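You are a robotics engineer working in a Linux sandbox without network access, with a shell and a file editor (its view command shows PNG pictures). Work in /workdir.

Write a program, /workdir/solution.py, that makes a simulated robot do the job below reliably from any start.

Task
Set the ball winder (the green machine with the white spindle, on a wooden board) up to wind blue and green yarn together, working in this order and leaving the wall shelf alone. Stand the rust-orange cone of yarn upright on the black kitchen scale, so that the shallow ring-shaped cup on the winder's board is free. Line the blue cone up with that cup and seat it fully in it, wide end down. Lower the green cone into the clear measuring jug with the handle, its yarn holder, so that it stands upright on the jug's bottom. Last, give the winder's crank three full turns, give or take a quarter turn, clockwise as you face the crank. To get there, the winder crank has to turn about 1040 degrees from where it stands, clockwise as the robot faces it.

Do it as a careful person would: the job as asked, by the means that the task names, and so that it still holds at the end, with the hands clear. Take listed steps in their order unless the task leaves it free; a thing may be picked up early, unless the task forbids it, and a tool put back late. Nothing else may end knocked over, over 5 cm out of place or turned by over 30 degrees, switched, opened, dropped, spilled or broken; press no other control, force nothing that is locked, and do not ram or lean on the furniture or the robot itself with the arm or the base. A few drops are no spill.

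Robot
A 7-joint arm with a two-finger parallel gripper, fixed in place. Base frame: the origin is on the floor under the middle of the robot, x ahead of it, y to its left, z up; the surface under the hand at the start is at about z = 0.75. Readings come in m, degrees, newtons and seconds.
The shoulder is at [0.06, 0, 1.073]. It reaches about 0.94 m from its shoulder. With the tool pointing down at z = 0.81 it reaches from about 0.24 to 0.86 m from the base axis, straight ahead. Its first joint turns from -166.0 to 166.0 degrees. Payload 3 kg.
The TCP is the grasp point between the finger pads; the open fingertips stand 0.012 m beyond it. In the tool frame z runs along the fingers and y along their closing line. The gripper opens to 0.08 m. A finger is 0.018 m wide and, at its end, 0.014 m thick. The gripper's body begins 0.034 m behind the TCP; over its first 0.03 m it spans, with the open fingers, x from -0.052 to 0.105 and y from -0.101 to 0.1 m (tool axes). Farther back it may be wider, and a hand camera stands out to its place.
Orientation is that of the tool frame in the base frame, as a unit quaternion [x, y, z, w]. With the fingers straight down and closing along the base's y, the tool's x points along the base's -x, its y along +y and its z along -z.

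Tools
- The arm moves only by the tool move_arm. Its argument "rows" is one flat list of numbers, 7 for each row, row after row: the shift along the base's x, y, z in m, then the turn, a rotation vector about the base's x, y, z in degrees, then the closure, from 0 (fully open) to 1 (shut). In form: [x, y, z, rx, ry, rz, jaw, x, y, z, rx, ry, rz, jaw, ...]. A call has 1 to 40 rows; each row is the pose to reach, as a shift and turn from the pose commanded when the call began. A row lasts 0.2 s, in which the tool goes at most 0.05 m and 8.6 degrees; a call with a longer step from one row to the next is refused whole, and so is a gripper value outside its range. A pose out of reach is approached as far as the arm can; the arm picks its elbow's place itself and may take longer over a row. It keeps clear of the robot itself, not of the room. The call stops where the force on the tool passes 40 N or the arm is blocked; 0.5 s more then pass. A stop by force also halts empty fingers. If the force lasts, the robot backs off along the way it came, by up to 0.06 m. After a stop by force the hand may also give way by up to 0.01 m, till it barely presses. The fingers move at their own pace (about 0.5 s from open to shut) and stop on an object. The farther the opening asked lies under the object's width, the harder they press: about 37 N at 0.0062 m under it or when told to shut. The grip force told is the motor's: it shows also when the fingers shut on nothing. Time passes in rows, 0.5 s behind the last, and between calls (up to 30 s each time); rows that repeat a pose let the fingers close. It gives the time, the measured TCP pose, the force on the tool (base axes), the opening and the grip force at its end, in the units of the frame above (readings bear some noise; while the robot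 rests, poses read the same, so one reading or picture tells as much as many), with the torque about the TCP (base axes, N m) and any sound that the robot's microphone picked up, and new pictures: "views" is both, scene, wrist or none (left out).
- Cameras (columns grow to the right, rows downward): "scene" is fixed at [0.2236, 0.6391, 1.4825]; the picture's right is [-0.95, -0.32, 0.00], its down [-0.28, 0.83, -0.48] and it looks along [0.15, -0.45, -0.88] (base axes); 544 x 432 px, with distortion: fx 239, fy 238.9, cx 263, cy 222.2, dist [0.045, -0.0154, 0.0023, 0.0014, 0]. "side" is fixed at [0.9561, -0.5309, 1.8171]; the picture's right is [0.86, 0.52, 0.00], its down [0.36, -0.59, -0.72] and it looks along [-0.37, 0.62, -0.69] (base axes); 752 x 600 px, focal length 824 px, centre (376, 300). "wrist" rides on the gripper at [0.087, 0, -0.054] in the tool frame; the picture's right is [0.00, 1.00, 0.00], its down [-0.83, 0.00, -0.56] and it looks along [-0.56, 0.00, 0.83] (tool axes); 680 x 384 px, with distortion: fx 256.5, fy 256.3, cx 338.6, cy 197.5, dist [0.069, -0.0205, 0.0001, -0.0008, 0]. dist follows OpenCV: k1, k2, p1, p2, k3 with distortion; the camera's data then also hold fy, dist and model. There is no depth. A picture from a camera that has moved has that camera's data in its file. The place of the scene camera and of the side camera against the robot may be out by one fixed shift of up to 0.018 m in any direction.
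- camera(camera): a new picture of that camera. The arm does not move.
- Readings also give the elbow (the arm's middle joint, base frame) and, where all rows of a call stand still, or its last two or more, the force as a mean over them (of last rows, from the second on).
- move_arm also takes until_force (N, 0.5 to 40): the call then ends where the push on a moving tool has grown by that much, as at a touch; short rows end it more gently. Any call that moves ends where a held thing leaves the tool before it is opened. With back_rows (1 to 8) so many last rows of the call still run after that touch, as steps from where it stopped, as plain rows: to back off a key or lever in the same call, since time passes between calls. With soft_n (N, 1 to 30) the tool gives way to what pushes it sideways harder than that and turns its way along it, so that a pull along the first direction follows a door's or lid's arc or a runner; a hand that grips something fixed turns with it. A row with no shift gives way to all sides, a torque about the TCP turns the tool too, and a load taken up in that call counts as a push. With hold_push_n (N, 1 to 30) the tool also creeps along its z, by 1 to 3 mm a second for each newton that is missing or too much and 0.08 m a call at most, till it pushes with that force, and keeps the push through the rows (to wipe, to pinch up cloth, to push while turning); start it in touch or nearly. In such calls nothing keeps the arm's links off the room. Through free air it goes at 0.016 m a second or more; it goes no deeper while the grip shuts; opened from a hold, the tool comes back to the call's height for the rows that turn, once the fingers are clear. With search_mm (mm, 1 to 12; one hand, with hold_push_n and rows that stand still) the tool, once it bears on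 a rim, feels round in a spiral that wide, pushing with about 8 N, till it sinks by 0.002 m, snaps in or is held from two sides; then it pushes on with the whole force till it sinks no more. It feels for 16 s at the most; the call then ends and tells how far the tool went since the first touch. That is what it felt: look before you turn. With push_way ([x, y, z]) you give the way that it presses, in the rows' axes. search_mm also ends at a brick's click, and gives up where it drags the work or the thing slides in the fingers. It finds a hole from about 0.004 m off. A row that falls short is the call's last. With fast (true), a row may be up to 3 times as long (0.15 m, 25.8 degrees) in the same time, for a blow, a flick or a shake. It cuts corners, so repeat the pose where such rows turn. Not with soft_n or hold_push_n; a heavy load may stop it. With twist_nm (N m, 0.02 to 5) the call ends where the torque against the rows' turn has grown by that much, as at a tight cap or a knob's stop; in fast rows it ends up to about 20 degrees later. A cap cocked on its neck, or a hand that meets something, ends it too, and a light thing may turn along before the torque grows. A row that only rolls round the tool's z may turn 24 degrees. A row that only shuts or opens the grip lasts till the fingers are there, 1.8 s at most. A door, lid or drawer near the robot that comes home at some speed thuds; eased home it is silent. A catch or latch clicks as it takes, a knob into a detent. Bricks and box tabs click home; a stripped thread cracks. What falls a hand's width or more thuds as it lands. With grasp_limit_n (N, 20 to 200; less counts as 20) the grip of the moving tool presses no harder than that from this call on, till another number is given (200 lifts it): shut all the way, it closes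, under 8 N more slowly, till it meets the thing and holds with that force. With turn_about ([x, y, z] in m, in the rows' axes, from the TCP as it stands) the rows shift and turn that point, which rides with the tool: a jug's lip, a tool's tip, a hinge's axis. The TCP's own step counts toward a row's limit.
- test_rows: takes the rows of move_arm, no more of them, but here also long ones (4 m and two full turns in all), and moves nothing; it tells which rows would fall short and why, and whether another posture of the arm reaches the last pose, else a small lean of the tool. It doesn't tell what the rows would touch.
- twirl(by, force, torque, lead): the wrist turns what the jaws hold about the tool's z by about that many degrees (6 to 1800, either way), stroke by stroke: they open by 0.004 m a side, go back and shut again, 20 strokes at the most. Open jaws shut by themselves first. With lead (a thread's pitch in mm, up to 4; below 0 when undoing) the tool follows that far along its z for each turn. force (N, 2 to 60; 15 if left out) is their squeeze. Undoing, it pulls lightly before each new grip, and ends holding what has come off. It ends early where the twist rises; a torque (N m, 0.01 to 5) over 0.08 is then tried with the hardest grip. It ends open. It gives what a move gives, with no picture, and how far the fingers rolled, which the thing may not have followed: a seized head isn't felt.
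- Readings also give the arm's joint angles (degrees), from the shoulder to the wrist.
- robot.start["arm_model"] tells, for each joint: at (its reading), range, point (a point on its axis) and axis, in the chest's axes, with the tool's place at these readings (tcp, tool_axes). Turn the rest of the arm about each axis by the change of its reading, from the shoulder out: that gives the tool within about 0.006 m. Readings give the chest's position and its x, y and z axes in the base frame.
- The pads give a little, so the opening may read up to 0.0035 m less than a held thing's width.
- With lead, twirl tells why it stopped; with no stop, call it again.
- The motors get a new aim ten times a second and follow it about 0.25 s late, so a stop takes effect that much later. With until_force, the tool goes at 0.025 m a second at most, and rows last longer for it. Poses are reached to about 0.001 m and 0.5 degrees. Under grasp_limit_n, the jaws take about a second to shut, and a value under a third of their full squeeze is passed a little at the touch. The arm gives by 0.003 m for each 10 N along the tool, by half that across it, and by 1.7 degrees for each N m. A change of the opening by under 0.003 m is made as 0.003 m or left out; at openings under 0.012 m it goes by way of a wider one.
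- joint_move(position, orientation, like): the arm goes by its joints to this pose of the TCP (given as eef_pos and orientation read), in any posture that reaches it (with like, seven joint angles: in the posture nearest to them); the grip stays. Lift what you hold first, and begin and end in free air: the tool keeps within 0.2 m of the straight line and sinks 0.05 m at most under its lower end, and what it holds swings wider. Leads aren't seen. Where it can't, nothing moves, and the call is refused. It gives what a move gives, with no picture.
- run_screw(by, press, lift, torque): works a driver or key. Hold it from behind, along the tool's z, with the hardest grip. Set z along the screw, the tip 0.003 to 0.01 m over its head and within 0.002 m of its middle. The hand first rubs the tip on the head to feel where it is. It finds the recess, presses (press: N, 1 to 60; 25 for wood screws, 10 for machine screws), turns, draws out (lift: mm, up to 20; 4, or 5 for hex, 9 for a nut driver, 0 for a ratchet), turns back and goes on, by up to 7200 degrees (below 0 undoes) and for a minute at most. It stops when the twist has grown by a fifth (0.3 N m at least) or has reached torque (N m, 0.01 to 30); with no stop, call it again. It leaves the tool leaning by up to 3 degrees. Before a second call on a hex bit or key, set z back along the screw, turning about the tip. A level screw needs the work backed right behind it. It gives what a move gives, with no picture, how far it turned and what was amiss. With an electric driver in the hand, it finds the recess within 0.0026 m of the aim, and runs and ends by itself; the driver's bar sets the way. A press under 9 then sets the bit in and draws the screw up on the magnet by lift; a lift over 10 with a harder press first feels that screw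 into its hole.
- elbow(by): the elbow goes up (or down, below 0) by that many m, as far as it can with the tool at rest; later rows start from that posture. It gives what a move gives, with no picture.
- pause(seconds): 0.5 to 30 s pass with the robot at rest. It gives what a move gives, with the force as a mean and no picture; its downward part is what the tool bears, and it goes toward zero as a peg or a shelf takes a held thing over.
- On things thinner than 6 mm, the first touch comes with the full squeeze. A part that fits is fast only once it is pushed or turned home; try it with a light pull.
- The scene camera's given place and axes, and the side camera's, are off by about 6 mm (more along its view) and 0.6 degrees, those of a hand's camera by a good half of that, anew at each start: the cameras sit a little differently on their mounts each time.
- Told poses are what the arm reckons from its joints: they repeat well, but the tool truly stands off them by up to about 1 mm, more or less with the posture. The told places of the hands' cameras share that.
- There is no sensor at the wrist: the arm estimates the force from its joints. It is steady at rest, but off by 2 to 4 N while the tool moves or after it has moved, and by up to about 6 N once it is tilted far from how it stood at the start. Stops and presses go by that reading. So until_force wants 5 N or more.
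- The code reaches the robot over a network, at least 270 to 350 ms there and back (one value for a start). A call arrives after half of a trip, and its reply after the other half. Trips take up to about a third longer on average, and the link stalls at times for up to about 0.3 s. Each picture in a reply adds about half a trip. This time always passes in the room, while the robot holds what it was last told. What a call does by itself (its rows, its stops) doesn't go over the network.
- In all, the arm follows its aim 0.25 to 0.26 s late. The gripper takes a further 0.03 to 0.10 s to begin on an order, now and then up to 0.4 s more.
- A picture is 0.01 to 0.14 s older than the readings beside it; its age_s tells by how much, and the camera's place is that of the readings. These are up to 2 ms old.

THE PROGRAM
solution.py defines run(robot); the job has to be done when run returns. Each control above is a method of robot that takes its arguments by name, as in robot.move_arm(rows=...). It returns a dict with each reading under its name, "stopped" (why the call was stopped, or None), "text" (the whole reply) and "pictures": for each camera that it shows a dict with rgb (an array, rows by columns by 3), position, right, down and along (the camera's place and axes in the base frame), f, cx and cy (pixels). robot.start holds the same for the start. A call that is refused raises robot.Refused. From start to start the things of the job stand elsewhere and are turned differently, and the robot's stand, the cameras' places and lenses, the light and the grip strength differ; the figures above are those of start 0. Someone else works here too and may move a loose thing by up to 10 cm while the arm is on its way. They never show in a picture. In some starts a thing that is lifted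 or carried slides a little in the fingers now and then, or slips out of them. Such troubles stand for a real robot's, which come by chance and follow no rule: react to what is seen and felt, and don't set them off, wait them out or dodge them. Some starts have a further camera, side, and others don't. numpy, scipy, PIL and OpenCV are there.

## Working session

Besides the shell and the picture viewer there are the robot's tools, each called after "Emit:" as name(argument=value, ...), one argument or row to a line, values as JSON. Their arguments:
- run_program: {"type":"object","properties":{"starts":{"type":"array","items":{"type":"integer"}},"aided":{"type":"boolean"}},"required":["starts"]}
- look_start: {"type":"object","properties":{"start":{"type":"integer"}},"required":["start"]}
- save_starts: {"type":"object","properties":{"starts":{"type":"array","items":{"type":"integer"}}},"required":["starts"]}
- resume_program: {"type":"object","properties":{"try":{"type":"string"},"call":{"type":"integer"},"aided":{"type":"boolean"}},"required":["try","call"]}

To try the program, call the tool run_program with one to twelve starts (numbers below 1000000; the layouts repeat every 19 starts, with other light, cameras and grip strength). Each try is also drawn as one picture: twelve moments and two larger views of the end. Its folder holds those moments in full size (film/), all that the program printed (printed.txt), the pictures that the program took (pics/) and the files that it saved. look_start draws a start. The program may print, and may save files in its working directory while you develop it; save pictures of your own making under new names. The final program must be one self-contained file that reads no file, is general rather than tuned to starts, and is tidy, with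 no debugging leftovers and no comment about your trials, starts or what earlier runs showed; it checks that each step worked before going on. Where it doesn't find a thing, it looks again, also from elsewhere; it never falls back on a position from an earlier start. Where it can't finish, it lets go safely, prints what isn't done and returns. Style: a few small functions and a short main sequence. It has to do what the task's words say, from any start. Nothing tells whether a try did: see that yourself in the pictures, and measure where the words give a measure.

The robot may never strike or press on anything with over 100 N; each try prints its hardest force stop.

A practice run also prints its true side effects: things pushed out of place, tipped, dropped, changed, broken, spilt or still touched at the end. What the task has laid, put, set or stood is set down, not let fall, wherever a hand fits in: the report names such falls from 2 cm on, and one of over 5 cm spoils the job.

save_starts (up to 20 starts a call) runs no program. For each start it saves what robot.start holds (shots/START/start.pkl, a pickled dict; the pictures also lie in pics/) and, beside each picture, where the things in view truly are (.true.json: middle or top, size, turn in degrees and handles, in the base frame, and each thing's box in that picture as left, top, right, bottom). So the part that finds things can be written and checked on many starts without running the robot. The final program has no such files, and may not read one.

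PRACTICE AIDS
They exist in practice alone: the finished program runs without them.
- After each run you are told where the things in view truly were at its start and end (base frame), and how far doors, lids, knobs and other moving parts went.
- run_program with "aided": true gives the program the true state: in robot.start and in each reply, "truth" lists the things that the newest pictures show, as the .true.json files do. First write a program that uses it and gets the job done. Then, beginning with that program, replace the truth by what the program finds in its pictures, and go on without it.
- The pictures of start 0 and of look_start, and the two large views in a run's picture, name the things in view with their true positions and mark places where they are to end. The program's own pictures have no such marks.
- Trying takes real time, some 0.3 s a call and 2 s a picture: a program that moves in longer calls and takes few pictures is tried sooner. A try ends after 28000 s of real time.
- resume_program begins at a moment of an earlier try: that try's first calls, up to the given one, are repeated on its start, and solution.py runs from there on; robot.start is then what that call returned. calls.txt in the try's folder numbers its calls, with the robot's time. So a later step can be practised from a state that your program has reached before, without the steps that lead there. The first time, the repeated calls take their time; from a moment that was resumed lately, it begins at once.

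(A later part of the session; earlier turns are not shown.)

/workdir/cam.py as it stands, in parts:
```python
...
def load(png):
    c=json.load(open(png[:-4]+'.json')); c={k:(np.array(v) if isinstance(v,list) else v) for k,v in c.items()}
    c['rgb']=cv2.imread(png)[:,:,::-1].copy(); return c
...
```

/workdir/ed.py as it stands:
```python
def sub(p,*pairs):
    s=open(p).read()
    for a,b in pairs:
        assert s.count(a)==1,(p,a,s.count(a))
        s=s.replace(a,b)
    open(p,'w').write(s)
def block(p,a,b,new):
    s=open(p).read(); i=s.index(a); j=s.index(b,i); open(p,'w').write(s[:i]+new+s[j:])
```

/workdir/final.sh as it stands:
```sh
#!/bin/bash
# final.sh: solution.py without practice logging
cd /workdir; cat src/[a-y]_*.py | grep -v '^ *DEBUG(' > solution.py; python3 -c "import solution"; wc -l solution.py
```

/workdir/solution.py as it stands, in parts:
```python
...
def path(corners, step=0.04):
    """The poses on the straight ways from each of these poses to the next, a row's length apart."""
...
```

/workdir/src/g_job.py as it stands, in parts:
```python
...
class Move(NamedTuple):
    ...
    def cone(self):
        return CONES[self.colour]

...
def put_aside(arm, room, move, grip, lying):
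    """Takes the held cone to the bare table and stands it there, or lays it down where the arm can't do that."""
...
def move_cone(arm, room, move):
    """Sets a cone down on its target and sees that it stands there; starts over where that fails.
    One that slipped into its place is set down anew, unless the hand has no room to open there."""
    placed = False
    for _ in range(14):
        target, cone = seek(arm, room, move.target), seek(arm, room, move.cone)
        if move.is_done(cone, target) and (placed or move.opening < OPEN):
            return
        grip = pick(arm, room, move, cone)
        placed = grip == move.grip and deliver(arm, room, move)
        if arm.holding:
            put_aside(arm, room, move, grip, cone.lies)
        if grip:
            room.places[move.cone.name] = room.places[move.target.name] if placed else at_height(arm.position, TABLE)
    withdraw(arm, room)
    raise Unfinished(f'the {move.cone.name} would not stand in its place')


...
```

Emit:
run_program(
  starts=[113,114,115,116,117,118],
)

```text
start 113: the program ran to its end; ended at 390 s after 171 calls; force stops 0; side effects: none; picture: runs/032_start113/film.png
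truly, at the start (base frame, m): cone of yarn middle [0.788, 0.463, 0.825], turned -45.0 degrees; kitchen scale pan top [0.267, 0.734, 0.768], turned -45.0 degrees; cone of yarn middle [0.542, 0.245, 0.809], turned 74.0 degrees; cone cup of the ball winder top [0.788, 0.463, 0.766], turned -45.0 degrees; cone of yarn middle [0.401, 0.391, 0.809], turned -154.0 degrees; dye jug top [0.224, 0.356, 0.754], turned -145.0 degrees; winder crank middle [0.619, 0.267, 0.83], turned to 40.0 degrees (shut 0.0, open 360.0); measuring jug middle [0.212, 0.347, 0.822], turned -145.0 degrees; kitchen scale tare button middle [0.233, 0.622, 0.769], slid to -0.0 (shut 0.0, open 0.002); sponge middle [-0.049, 0.573, 0.766]; index card middle [0.35, 0.52, 0.75], turned -45.0 degrees; kitchen scale middle [0.255, 0.721, 0.759], turned -45.0 degrees
truly, at the end (base frame, m): cone of yarn middle [0.269, 0.733, 0.827], turned -62.0 degrees; kitchen scale pan top [0.267, 0.734, 0.768], turned -45.0 degrees; cone of yarn middle [0.786, 0.464, 0.825], turned -101.0 degrees; cone cup of the ball winder top [0.788, 0.463, 0.766], turned -45.0 degrees; cone of yarn middle [0.221, 0.356, 0.813], turned 64.0 degrees; dye jug top [0.224, 0.356, 0.754], turned -145.0 degrees; winder crank middle [0.611, 0.274, 0.836], turned to 1095.9 degrees (shut 0.0, open 360.0); winder spindle middle [0.682, 0.357, 0.838], turned to 5479.4 degrees (shut 0.0, open 360.0); counter key middle [0.508, 0.341, 0.807], slid to -0.0 (shut 0.0, open 0.005); lap loom middle [0.863, 0.212, 0.767], turned -45.0 degrees; row counter middle [0.495, 0.354, 0.775], turned -45.0 degrees; number wheel middle [0.489, 0.354, 0.777], turned to -0.0 degrees (shut 0.0, open 360.0); yellow weft row middle [0.872, 0.221, 0.781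], slid to 0.06 (shut 0.0, open 0.09); stirring stick middle [0.649, 0.504, 1.235], turned -45.0 degrees; weaving comb middle [0.601, 0.474, 0.755], turned -45.0 degrees; tape measure middle [0.806, 0.452, 1.263], turned -45.0 degrees
truly, parts that move: winder crank turns from 0 (shut) to 360 (open) degrees: 40 at the start, 40 to 1095.9 on the way, 1095.9 at the end; kitchen scale tare button slides from 0 (shut) to 2 (open) mm: -0 at the start, -0 to -0 on the way, -0 at the end; counter key slides from 0 (shut) to 5 (open) mm: -0 at the start, -0 to -0 on the way, -0 at the end; number wheel turns from 0 (shut) to 360 (open) degrees: -0 at the start, -0 to -0 on the way, -0 at the end; winder spindle turns from 0 (shut) to 360 (open) degrees: 200 at the start, 200 to 5479.4 on the way, 5479.4 at the end; carder feed roller turns from 0 (shut) to 360 (open) degrees: 0 at the start, 0 to 0 on the way, 0 at the end; button box lid turns from 0 (shut) to 100 (open) degrees: -0 at the start, -0 to -0 on the way, -0 at the end; yellow weft row slides from 0 (shut) to 90 (open) mm: 60 at the start, 60 to 60 on the way, 60 at the end
done: rust cone onto the scale
done: blue cone into the cup
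done: green cone into the jug
done: three turns of the crank

start 114: the program ran to its end; ended at 395 s after 170 calls; force stops 0; side effects: none; picture: runs/032_start114/film.png
truly, at the start (base frame, m): cone of yarn middle [0.859, 0.393, 0.825], turned -45.0 degrees; kitchen scale pan top [0.338, 0.663, 0.768], turned -45.0 degrees; cone of yarn middle [0.441, 0.088, 0.809], turned -84.0 degrees; cone cup of the ball winder top [0.859, 0.393, 0.766], turned -45.0 degrees; cone of yarn middle [0.314, 0.161, 0.809], turned 14.0 degrees; dye jug top [0.211, 0.442, 0.754], turned 119.0 degrees; winder crank middle [0.689, 0.196, 0.83], turned to 40.0 degrees (shut 0.0, open 360.0); counter key middle [0.578, 0.27, 0.807], slid to -0.0 (shut 0.0, open 0.005); number wheel middle [0.56, 0.283, 0.777], turned to -0.0 degrees (shut 0.0, open 360.0); row counter middle [0.566, 0.283, 0.775], turned -45.0 degrees; measuring jug middle [0.204, 0.455, 0.822], turned 119.0 degrees; index card middle [0.421, 0.449, 0.75], turned -45.0 degrees
truly, at the end (base frame, m): cone of yarn middle [0.337, 0.664, 0.827], turned -64.0 degrees; kitchen scale pan top [0.338, 0.663, 0.768], turned -45.0 degrees; cone of yarn middle [0.859, 0.395, 0.825], turned -2.0 degrees; cone cup of the ball winder top [0.859, 0.393, 0.766], turned -45.0 degrees; cone of yarn middle [0.212, 0.444, 0.813], turned 163.0 degrees; winder crank middle [0.682, 0.203, 0.836], turned to 1097.1 degrees (shut 0.0, open 360.0); winder spindle middle [0.753, 0.287, 0.838], turned to 5485.7 degrees (shut 0.0, open 360.0); counter key middle [0.578, 0.27, 0.807], slid to -0.0 (shut 0.0, open 0.005); lap loom middle [0.933, 0.142, 0.767], turned -45.0 degrees; row counter middle [0.566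, 0.283, 0.775], turned -45.0 degrees; yellow weft row middle [0.942, 0.151, 0.781], slid to 0.06 (shut 0.0, open 0.09); number wheel middle [0.56, 0.283, 0.777], turned to -0.0 degrees (shut 0.0, open 360.0); weaving comb middle [0.672, 0.403, 0.755], turned -45.0 degrees; stirring stick middle [0.719, 0.433, 1.235], turned -45.0 degrees; folded calico middle [0.993, -0.11, 0.755], its own corners [[0.883, -0.09, 0.753], [1.009, -0.218, 0.754], [1.015, -0.215, 0.759], [0.887, -0.089, 0.759]], 54% lying open; rubber stamp middle [0.643, 0.516, 0.789], turned -45.0 degrees
truly, parts that move: winder crank turns from 0 (shut) to 360 (open) degrees: 40 at the start, 40 to 1097.1 on the way, 1097.1 at the end; counter key slides from 0 (shut) to 5 (open) mm: -0 at the start, -0 to -0 on the way, -0 at the end; number wheel turns from 0 (shut) to 360 (open) degrees: -0 at the start, -0 to -0 on the way, -0 at the end; kitchen scale tare button slides from 0 (shut) to 2 (open) mm: -0 at the start, -0 to -0 on the way, -0 at the end; winder spindle turns from 0 (shut) to 360 (open) degrees: 200 at the start, 200 to 5485.7 on the way, 5485.7 at the end; button box lid turns from 0 (shut) to 100 (open) degrees: -0 at the start, -0 to -0 on the way, -0 at the end; carder feed roller turns from 0 (shut) to 360 (open) degrees: 0 at the start, 0 to 0 on the way, 0 at the end; carder drum crank turns from 0 (shut) to 360 (open) degrees: 0 at the start, 0 to 0 on the way, 0 at the end
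done: rust cone onto the scale
done: blue cone into the cup
done: green cone into the jug
done: three turns of the crank

start 115: the program ran to its end; ended at 521 s after 247 calls; force stops 0; side effects: none; picture: runs/032_start115/film.png
truly, at the start (base frame, m): cone of yarn middle [0.357, -0.824, 0.825], turned -135.0 degrees; kitchen scale pan top [0.628, -0.303, 0.768], turned -135.0 degrees; cone of yarn middle [0.091, -0.494, 0.809], turned -35.0 degrees; cone cup of the ball winder top [0.357, -0.824, 0.766], turned -135.0 degrees; cone of yarn middle [0.114, -0.285, 0.809], turned 128.0 degrees; dye jug top [0.365, -0.12, 0.754], turned 91.0 degrees; winder crank middle [0.161, -0.654, 0.83], turned to 40.0 degrees (shut 0.0, open 360.0); counter key middle [0.235, -0.543, 0.807], slid to -0.0 (shut 0.0, open 0.005)
truly, at the end (base frame, m): cone of yarn middle [0.628, -0.303, 0.827], turned -102.0 degrees; kitchen scale pan top [0.628, -0.303, 0.768], turned -135.0 degrees; cone of yarn middle [0.356, -0.824, 0.825], turned 8.0 degrees; cone cup of the ball winder top [0.357, -0.824, 0.766], turned -135.0 degrees; cone of yarn middle [0.364, -0.119, 0.813], turned 144.0 degrees; dye jug top [0.365, -0.12, 0.754], turned 91.0 degrees; winder crank middle [0.166, -0.648, 0.835], turned to 1101.9 degrees (shut 0.0, open 360.0); winder spindle middle [0.251, -0.718, 0.838], turned to 5509.6 degrees (shut 0.0, open 360.0); counter key middle [0.235, -0.543, 0.807], slid to -0.0 (shut 0.0, open 0.005); lap loom middle [0.106, -0.898, 0.767], turned -135.0 degrees; yellow weft row middle [0.115, -0.907, 0.781], slid to 0.06 (shut 0.0, open 0.09); row counter middle [0.248, -0.53, 0.775], turned -135.0 degrees; number wheel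 middle [0.248, -0.524, 0.777], turned to -0.0 degrees (shut 0.0, open 360.0); weaving comb middle [0.368, -0.636, 0.755], turned -135.0 degrees; stirring stick middle [0.398, -0.684, 1.235], turned -135.0 degrees; folded calico middle [-0.145, -0.958, 0.755], its own corners [[-0.125, -0.848, 0.753], [-0.254, -0.974, 0.754], [-0.251, -0.98, 0.759], [-0.125, -0.851, 0.759]], 54% lying open
truly, parts that move: winder crank turns from 0 (shut) to 360 (open) degrees: 40 at the start, 40 to 1101.9 on the way, 1101.9 at the end; counter key slides from 0 (shut) to 5 (open) mm: -0 at the start, -0 to -0 on the way, -0 at the end; number wheel turns from 0 (shut) to 360 (open) degrees: -0 at the start, -0 to -0 on the way, -0 at the end; kitchen scale tare button slides from 0 (shut) to 2 (open) mm: -0 at the start, -0 to -0 on the way, -0 at the end; mister trigger turns from 0 (shut) to 20 (open) degrees: -0 at the start, -0 to -0 on the way, -0 at the end; winder spindle turns from 0 (shut) to 360 (open) degrees: 200 at the start, 200 to 5509.6 on the way, 5509.6 at the end; button box lid turns from 0 (shut) to 100 (open) degrees: -0 at the start, -0 to -0 on the way, -0 at the end; yellow weft row slides from 0 (shut) to 90 (open) mm: 60 at the start, 60 to 60 on the way, 60 at the end
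done: rust cone onto the scale
done: blue cone into the cup
done: green cone into the jug
done: three turns of the crank

start 116: the program ran to its end; ended at 418 s after 184 calls; force stops 0; side effects: none; picture: runs/032_start116/film.png
truly, at the start (base frame, m): cone of yarn middle [0.935, -0.08, 0.825], turned -90.0 degrees; kitchen scale pan top [0.758, 0.48, 0.768], turned -90.0 degrees; cone of yarn middle [0.417, 0.212, 0.809], turned 18.0 degrees; cone cup of the ball winder top [0.935, -0.08, 0.766], turned -90.0 degrees; cone of yarn middle [0.576, 0.181, 0.809], turned -54.0 degrees; dye jug top [0.484, 0.454, 0.754], turned 176.0 degrees; winder crank middle [0.676, -0.099, 0.83], turned to 40.0 degrees (shut 0.0, open 360.0); measuring jug middle [0.47, 0.455, 0.822], turned 176.0 degrees; sponge middle [0.42, 0.59, 0.766]
truly, at the end (base frame, m): cone of yarn middle [0.766, 0.489, 0.827], turned -104.0 degrees; kitchen scale pan top [0.758, 0.48, 0.768], turned -90.0 degrees; cone of yarn middle [0.934, -0.082, 0.825], turned 101.0 degrees; cone cup of the ball winder top [0.935, -0.08, 0.766], turned -90.0 degrees; cone of yarn middle [0.484, 0.454, 0.813], turned -59.0 degrees; dye jug top [0.484, 0.454, 0.754], turned 176.0 degrees; winder crank middle [0.676, -0.089, 0.836], turned to 1096.7 degrees (shut 0.0, open 360.0); winder spindle middle [0.785, -0.08, 0.838], turned to 5483.7 degrees (shut 0.0, open 360.0); counter key middle [0.65, 0.032, 0.807], slid to -0.0 (shut 0.0, open 0.005); lap loom middle [0.81, -0.31, 0.767], turned -90.0 degrees; row counter middle [0.65, 0.05, 0.775], turned -90.0 degrees; number wheel middle [0.646, 0.054, 0.777], turned to -0.0 degrees (shut 0.0, open 360.0); yellow weft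 row middle [0.822, -0.31, 0.781], slid to 0.06 (shut 0.0, open 0.09); stirring stick middle [0.865, 0.047, 1.235], turned -90.0 degrees; weaving comb middle [0.81, 0.06, 0.755], turned -90.0 degrees; tape measure middle [0.94, -0.1, 1.263], turned -90.0 degrees
truly, parts that move: winder crank turns from 0 (shut) to 360 (open) degrees: 40 at the start, 40 to 1096.7 on the way, 1096.7 at the end; counter key slides from 0 (shut) to 5 (open) mm: -0 at the start, -0 to -0 on the way, -0 at the end; kitchen scale tare button slides from 0 (shut) to 2 (open) mm: -0 at the start, -0 to -0 on the way, -0 at the end; number wheel turns from 0 (shut) to 360 (open) degrees: -0 at the start, -0 to -0 on the way, -0 at the end; winder spindle turns from 0 (shut) to 360 (open) degrees: 200 at the start, 200 to 5483.7 on the way, 5483.7 at the end; yellow weft row slides from 0 (shut) to 90 (open) mm: 60 at the start, 60 to 60 on the way, 60 at the end; carder feed roller turns from 0 (shut) to 360 (open) degrees: 0 at the start, 0 to 0 on the way, 0 at the end; carder drum crank turns from 0 (shut) to 360 (open) degrees: 0 at the start, 0 to 0 on the way, 0 at the end
done: rust cone onto the scale
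done: blue cone into the cup
done: green cone into the jug
done: three turns of the crank

start 117: the program ran to its end; ended at 382 s after 167 calls; force stops 0; side effects: none; picture: runs/032_start117/film.png
truly, at the start (base frame, m): cone of yarn middle [0.859, 0.392, 0.825], turned -45.0 degrees; kitchen scale pan top [0.338, 0.663, 0.768], turned -45.0 degrees; cone of yarn middle [0.535, 0.161, 0.809], turned 79.0 degrees; cone cup of the ball winder top [0.859, 0.392, 0.766], turned -45.0 degrees; cone of yarn middle [0.296, 0.212, 0.809], turned -111.0 degrees; dye jug top [0.157, 0.416, 0.754], turned -132.0 degrees; winder crank middle [0.689, 0.196, 0.83], turned to 40.0 degrees (shut 0.0, open 360.0); measuring jug middle [0.147, 0.405, 0.822], turned -132.0 degrees; kitchen scale tare button middle [0.303, 0.551, 0.769], slid to -0.0 (shut 0.0, open 0.002); index card middle [0.421, 0.449, 0.75], turned -45.0 degrees; kitchen scale middle [0.325, 0.651, 0.759], turned -45.0 degrees; cone of yarn middle [0.543, 0.727, 1.289], turned -45.0 degrees; ink pad middle [0.516, 0.558, 0.758], turned -45.0 degrees; glass storage jar middle [0.636, 0.636, 1.312], turned -45.0 degrees; counter key middle [0.578, 0.27, 0.807], slid to -0.0 (shut 0.0, open 0.005); number wheel middle [0.56, 0.283, 0.777], turned to -0.0 degrees (shut 0.0, open 360.0)
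truly, at the end (base frame, m): cone of yarn middle [0.34, 0.662, 0.827], turned -64.0 degrees; kitchen scale pan top [0.338, 0.663, 0.768], turned -45.0 degrees; cone of yarn middle [0.858, 0.392, 0.825], turned 156.0 degrees; cone cup of the ball winder top [0.859, 0.392, 0.766], turned -45.0 degrees; cone of yarn middle [0.157, 0.413, 0.813], turned 144.0 degrees; dye jug top [0.157, 0.416, 0.754], turned -132.0 degrees; winder crank middle [0.682, 0.203, 0.836], turned to 1096.7 degrees (shut 0.0, open 360.0); winder spindle middle [0.753, 0.286, 0.838], turned to 5483.4 degrees (shut 0.0, open 360.0); counter key middle [0.578, 0.27, 0.807], slid to -0.0 (shut 0.0, open 0.005); lap loom middle [0.933, 0.141, 0.767], turned -45.0 degrees; row counter middle [0.566, 0.283, 0.775], turned -45.0 degrees; number wheel middle [0.56, 0.283, 0.777], turned to -0.0 degrees (shut 0.0, open 360.0); yellow weft row middle [0.942, 0.15, 0.781], slid to 0.06 (shut 0.0, open 0.09); weaving comb middle [0.672, 0.403, 0.755], turned -45.0 degrees; stirring stick middle [0.719, 0.433, 1.235], turned -45.0 degrees; rubber stamp middle [0.643, 0.516, 0.789], turned -45.0 degrees
truly, parts that move: winder crank turns from 0 (shut) to 360 (open) degrees: 40 at the start, 40 to 1096.7 on the way, 1096.7 at the end; kitchen scale tare button slides from 0 (shut) to 2 (open) mm: -0 at the start, -0 to -0 on the way, -0 at the end; counter key slides from 0 (shut) to 5 (open) mm: -0 at the start, -0 to -0 on the way, -0 at the end; number wheel turns from 0 (shut) to 360 (open) degrees: -0 at the start, -0 to -0 on the way, -0 at the end; winder spindle turns from 0 (shut) to 360 (open) degrees: 200 at the start, 200 to 5483.4 on the way, 5483.4 at the end; yellow weft row slides from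 0 (shut) to 90 (open) mm: 60 at the start, 60 to 60 on the way, 60 at the end; button box lid turns from 0 (shut) to 100 (open) degrees: -0 at the start, -0 to -0 on the way, -0 at the end; carder feed roller turns from 0 (shut) to 360 (open) degrees: 0 at the start, 0 to 0 on the way, 0 at the end
done: rust cone onto the scale
done: blue cone into the cup
done: green cone into the jug
done: three turns of the crank

start 118: the program ran to its end; ended at 440 s after 195 calls; force stops 0; side effects: none; picture: runs/032_start118/film.png
truly, at the start (base frame, m): cone of yarn middle [0.788, 0.463, 0.825], turned -45.0 degrees; kitchen scale pan top [0.267, 0.734, 0.768], turned -45.0 degrees; cone of yarn middle [0.532, 0.221, 0.809], turned -147.0 degrees; cone cup of the ball winder top [0.788, 0.463, 0.766], turned -45.0 degrees; cone of yarn middle [0.112, 0.357, 0.809], turned 154.0 degrees; dye jug top [0.271, 0.424, 0.754], turned -70.0 degrees; winder crank middle [0.619, 0.267, 0.83], turned to 40.0 degrees (shut 0.0, open 360.0); measuring jug middle [0.276, 0.41, 0.822], turned -70.0 degrees; counter key middle [0.508, 0.341, 0.807], slid to -0.0 (shut 0.0, open 0.005); number wheel middle [0.489, 0.354, 0.777], turned to -0.0 degrees (shut 0.0, open 360.0); row counter middle [0.495, 0.354, 0.775], turned -45.0 degrees
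truly, at the end (base frame, m): cone of yarn middle [0.269, 0.732, 0.827], turned -58.0 degrees; kitchen scale pan top [0.267, 0.734, 0.768], turned -45.0 degrees; cone of yarn middle [0.787, 0.463, 0.825], turned -99.0 degrees; cone cup of the ball winder top [0.788, 0.463, 0.766], turned -45.0 degrees; cone of yarn middle [0.272, 0.423, 0.813], turned -107.0 degrees; dye jug top [0.271, 0.424, 0.754], turned -70.0 degrees; winder crank middle [0.611, 0.274, 0.836], turned to 1096.6 degrees (shut 0.0, open 360.0); winder spindle middle [0.682, 0.357, 0.838], turned to 5483.0 degrees (shut 0.0, open 360.0); counter key middle [0.508, 0.341, 0.807], slid to -0.0 (shut 0.0, open 0.005); lap loom middle [0.863, 0.212, 0.767], turned -45.0 degrees; row counter middle [0.495, 0.354, 0.775], turned -45.0 degrees; number wheel middle [0.489, 0.354, 0.777], turned to -0.0 degrees (shut 0.0, open 360.0); yellow weft row middle [0.872, 0.221, 0.781], slid to 0.06 (shut 0.0, open 0.09); stirring stick middle [0.649, 0.504, 1.235], turned -45.0 degrees; weaving comb middle [0.601, 0.474, 0.755], turned -45.0 degrees; tape measure middle [0.806, 0.452, 1.263], turned -45.0 degrees
truly, parts that move: winder crank turns from 0 (shut) to 360 (open) degrees: 40 at the start, 40 to 1096.6 on the way, 1096.6 at the end; counter key slides from 0 (shut) to 5 (open) mm: -0 at the start, -0 to -0 on the way, -0 at the end; number wheel turns from 0 (shut) to 360 (open) degrees: -0 at the start, -0 to -0 on the way, -0 at the end; kitchen scale tare button slides from 0 (shut) to 2 (open) mm: -0 at the start, -0 to -0 on the way, -0 at the end; winder spindle turns from 0 (shut) to 360 (open) degrees: 200 at the start, 200 to 5483 on the way, 5483 at the end; carder feed roller turns from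 0 (shut) to 360 (open) degrees: 0 at the start, 0 to 0 on the way, 0 at the end; yellow weft row slides from 0 (shut) to 90 (open) mm: 60 at the start, 60 to 60 on the way, 60 at the end; button box lid turns from 0 (shut) to 100 (open) degrees: -0 at the start, -0 to -0 on the way, -0 at the end
done: rust cone onto the scale
done: blue cone into the cup
done: green cone into the jug
done: three turns of the crank
```

```bash
cd /workdir; ls runs/032_start115; head -c 1500 runs/032_start115/calls.txt; echo; echo; for d in runs/03[012]_*; do echo "$d left:$(grep -c 'left the tool' $d/calls.txt) thud:$(grep -ci 'thud' $d/calls.txt) lines:$(wc -l < $d/calls.txt)"; done; python3 - <<'EOF'
import json,glob
for f in sorted(glob.glob('/workdir/shots/14/**/*.true.json',recursive=True)):
    d=json.load(open(f)); L=d if isinstance(d,list) else d.get('things',d)
    for o in L:
        if isinstance(o,dict) and 'jug' in o.get('name',''): print(f.split('/')[-1],o['name'],o.get('top',o.get('centre')))
EOF
```

```text
calls.txt
film
film.png
pics
printed.txt
solution.py
1 2.1 s joint_move
2 4.3 s joint_move
3 4.6 s camera
4 6.3 s joint_move
5 6.6 s camera
6 8.2 s joint_move
7 8.5 s camera
8 10.1 s joint_move
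9 10.4 s camera
10 12.1 s joint_move
11 12.4 s camera
12 16.1 s joint_move
13 18.5 s joint_move
14 21.0 s joint_move
15 21.3 s camera
16 23.9 s joint_move
17 24.2 s camera
18 26.0 s joint_move
19 26.4 s camera
20 41.6 s joint_move
21 44.1 s move_arm
22 44.4 s camera
23 46.9 s move_arm
24 49.5 s joint_move
25 53.3 s move_arm
26 53.6 s camera
27 57.2 s move_arm
28 58.5 s joint_move
29 61.1 s move_arm
30 61.4 s camera
31 65.2 s move_arm
32 68.1 s joint_move
33 71.4 s move_arm
34 71.7 s camera
35 75.5 s move_arm
36 75.8 s camera
37 78.0 s move_arm
38 85.8 s move_arm
39 86.1 s camera
40 89.6 s move_arm
41 91.5 s move_arm
42 94.9 s move_arm
43 96.9 s move_arm
44 97.3 s camera
45 99.2 s move_arm
46 99.5 s camera
47 101.8 s move_arm
48 102.1 s camera
49 104.8 s move_arm
50 107.9 s joint_move
51 110.9 s move_arm
52 111.2 s camera
53 114.6 s move_arm
54 117.8 s joint_move
55 119.4 s move_arm
56 119.7 s camera
57 122.0 s move_arm
58 122.3 s camera
59 125.7 s move_arm
60 126.0 s camera
61 128.5 s move_arm
62 130.7 s joint_move
63 132.9 s joint_move
64 135.9 s move_arm
65 136.2 s camera
66 139.6 s move_arm
67 142.7 s joint_move
68 144.3 s move_arm
69 144.6 s camera
70 146.9 s move_arm
71 147.2 s camera
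72 150.8 s move_arm
73 151.1 s camera
74 153.4 s move_arm
75 153.7 s camera
76 157.0 s move_arm
77 157.3 s camera
78 161.2 s move_arm
79 161.4 s camer

runs/030_start100 left:0 thud:0 lines:211
runs/030_start101 left:0 thud:0 lines:172
runs/030_start102 left:0 thud:0 lines:180
runs/030_start103 left:0 thud:0 lines:166
runs/030_start104 left:0 thud:0 lines:187
runs/030_start105 left:0 thud:0 lines:192
runs/031_start106 left:0 thud:0 lines:167
runs/031_start107 left:0 thud:0 lines:176
runs/031_start108 left:0 thud:0 lines:174
runs/031_start109 left:0 thud:0 lines:193
runs/031_start110 left:0 thud:0 lines:189
runs/031_start111 left:0 thud:0 lines:174
runs/031_start112 left:0 thud:0 lines:161
runs/032_start113 left:0 thud:0 lines:171
runs/032_start114 left:0 thud:0 lines:170
runs/032_start115 left:0 thud:0 lines:247
runs/032_start116 left:0 thud:0 lines:184
runs/032_start117 left:0 thud:0 lines:167
runs/032_start118 left:0 thud:0 lines:195
000_scene.true.json dye jug [0.362, -0.083, 0.754]
000_scene.true.json measuring jug [0.351, -0.093, 0.822]
000_side.true.json dye jug [0.362, -0.083, 0.754]
000_side.true.json measuring jug [0.351, -0.093, 0.822]
000_wrist.true.json dye jug [0.362, -0.083, 0.754]
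000_wrist.true.json measuring jug [0.351, -0.093, 0.822]
```

View /workdir/runs/032_start115/film.png

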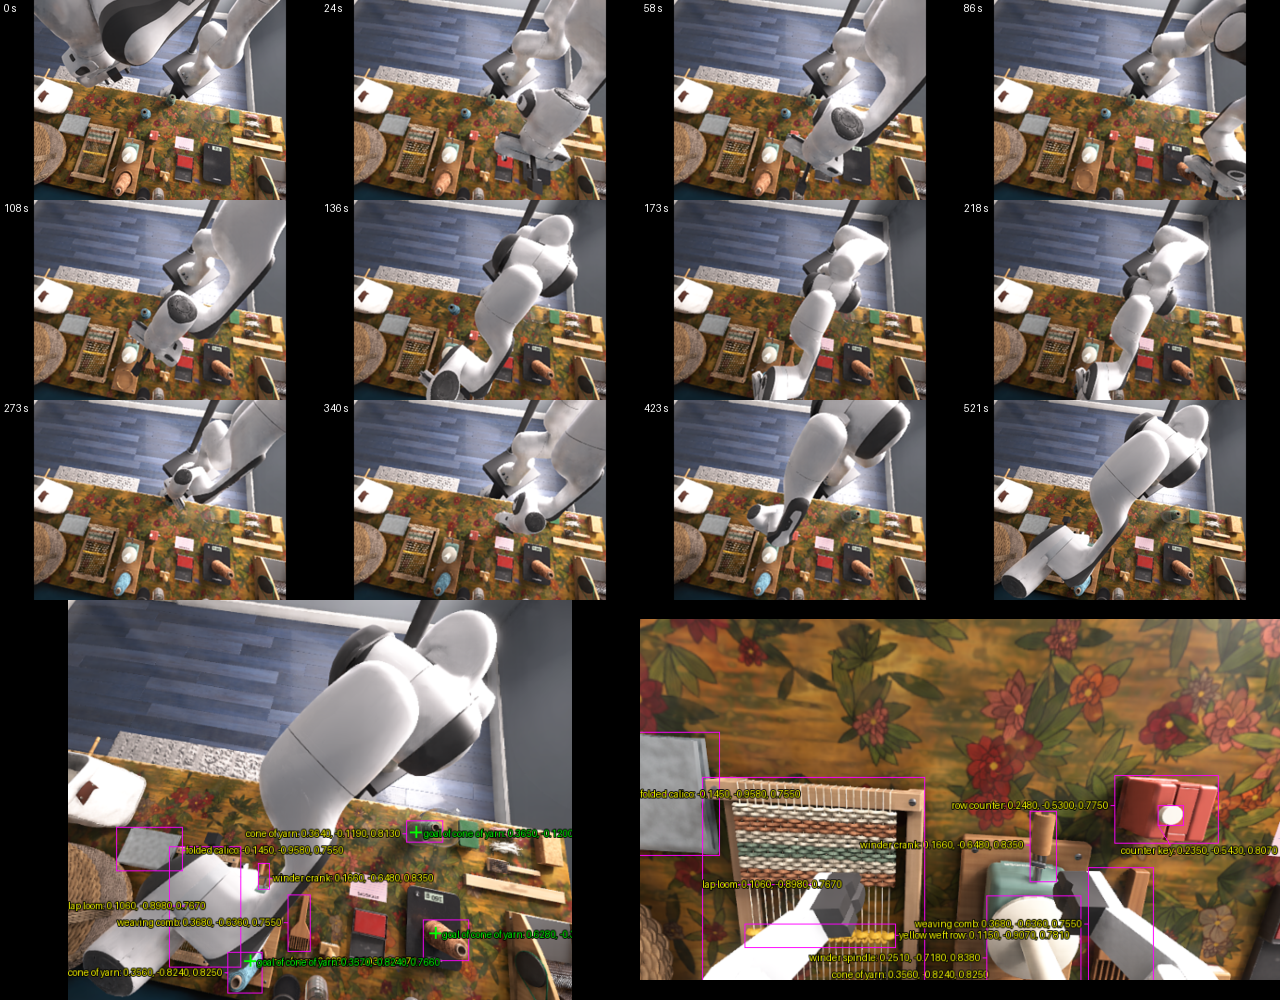

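```bash
cd /workdir; cat > /tmp/e3.py <<'EOF'
import sys; sys.path.insert(0,'/workdir')
from ed import *
sub('/workdir/src/g_job.py',
("""            put_aside(arm, room, move, grip, cone.lies)
        if grip:
""","""            print(f'the {move.cone.name}', 'had fallen over' if cone.lies else 'needs a new grip')
            put_aside(arm, room, move, grip, cone.lies)
        elif grip and not placed:
            print(f'the {move.cone.name} slipped out of the fingers')
        if grip:
"""))
EOF
python3 /tmp/e3.py; ./final.sh; sed -n '/^def move_cone/,/^# ---/p' solution.py
```

```text
1059 solution.py
def move_cone(arm, room, move):
    """Sets a cone down on its target and sees that it stands there; starts over where that fails.
    One that slipped into its place is set down anew, unless the hand has no room to open there."""
    placed = False
    for _ in range(14):
        target, cone = seek(arm, room, move.target), seek(arm, room, move.cone)
        if move.is_done(cone, target) and (placed or move.opening < OPEN):
            return
        grip = pick(arm, room, move, cone)
        placed = grip == move.grip and deliver(arm, room, move)
        if arm.holding:
            print(f'the {move.cone.name}', 'had fallen over' if cone.lies else 'needs a new grip')
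            put_aside(arm, room, move, grip, cone.lies)
        elif grip and not placed:
            print(f'the {move.cone.name} slipped out of the fingers')
        if grip:
            room.places[move.cone.name] = room.places[move.target.name] if placed else at_height(arm.position, TABLE)
    withdraw(arm, room)
    raise Unfinished(f'the {move.cone.name} would not stand in its place')


# ---------------------------------------------------------------- the crank
```

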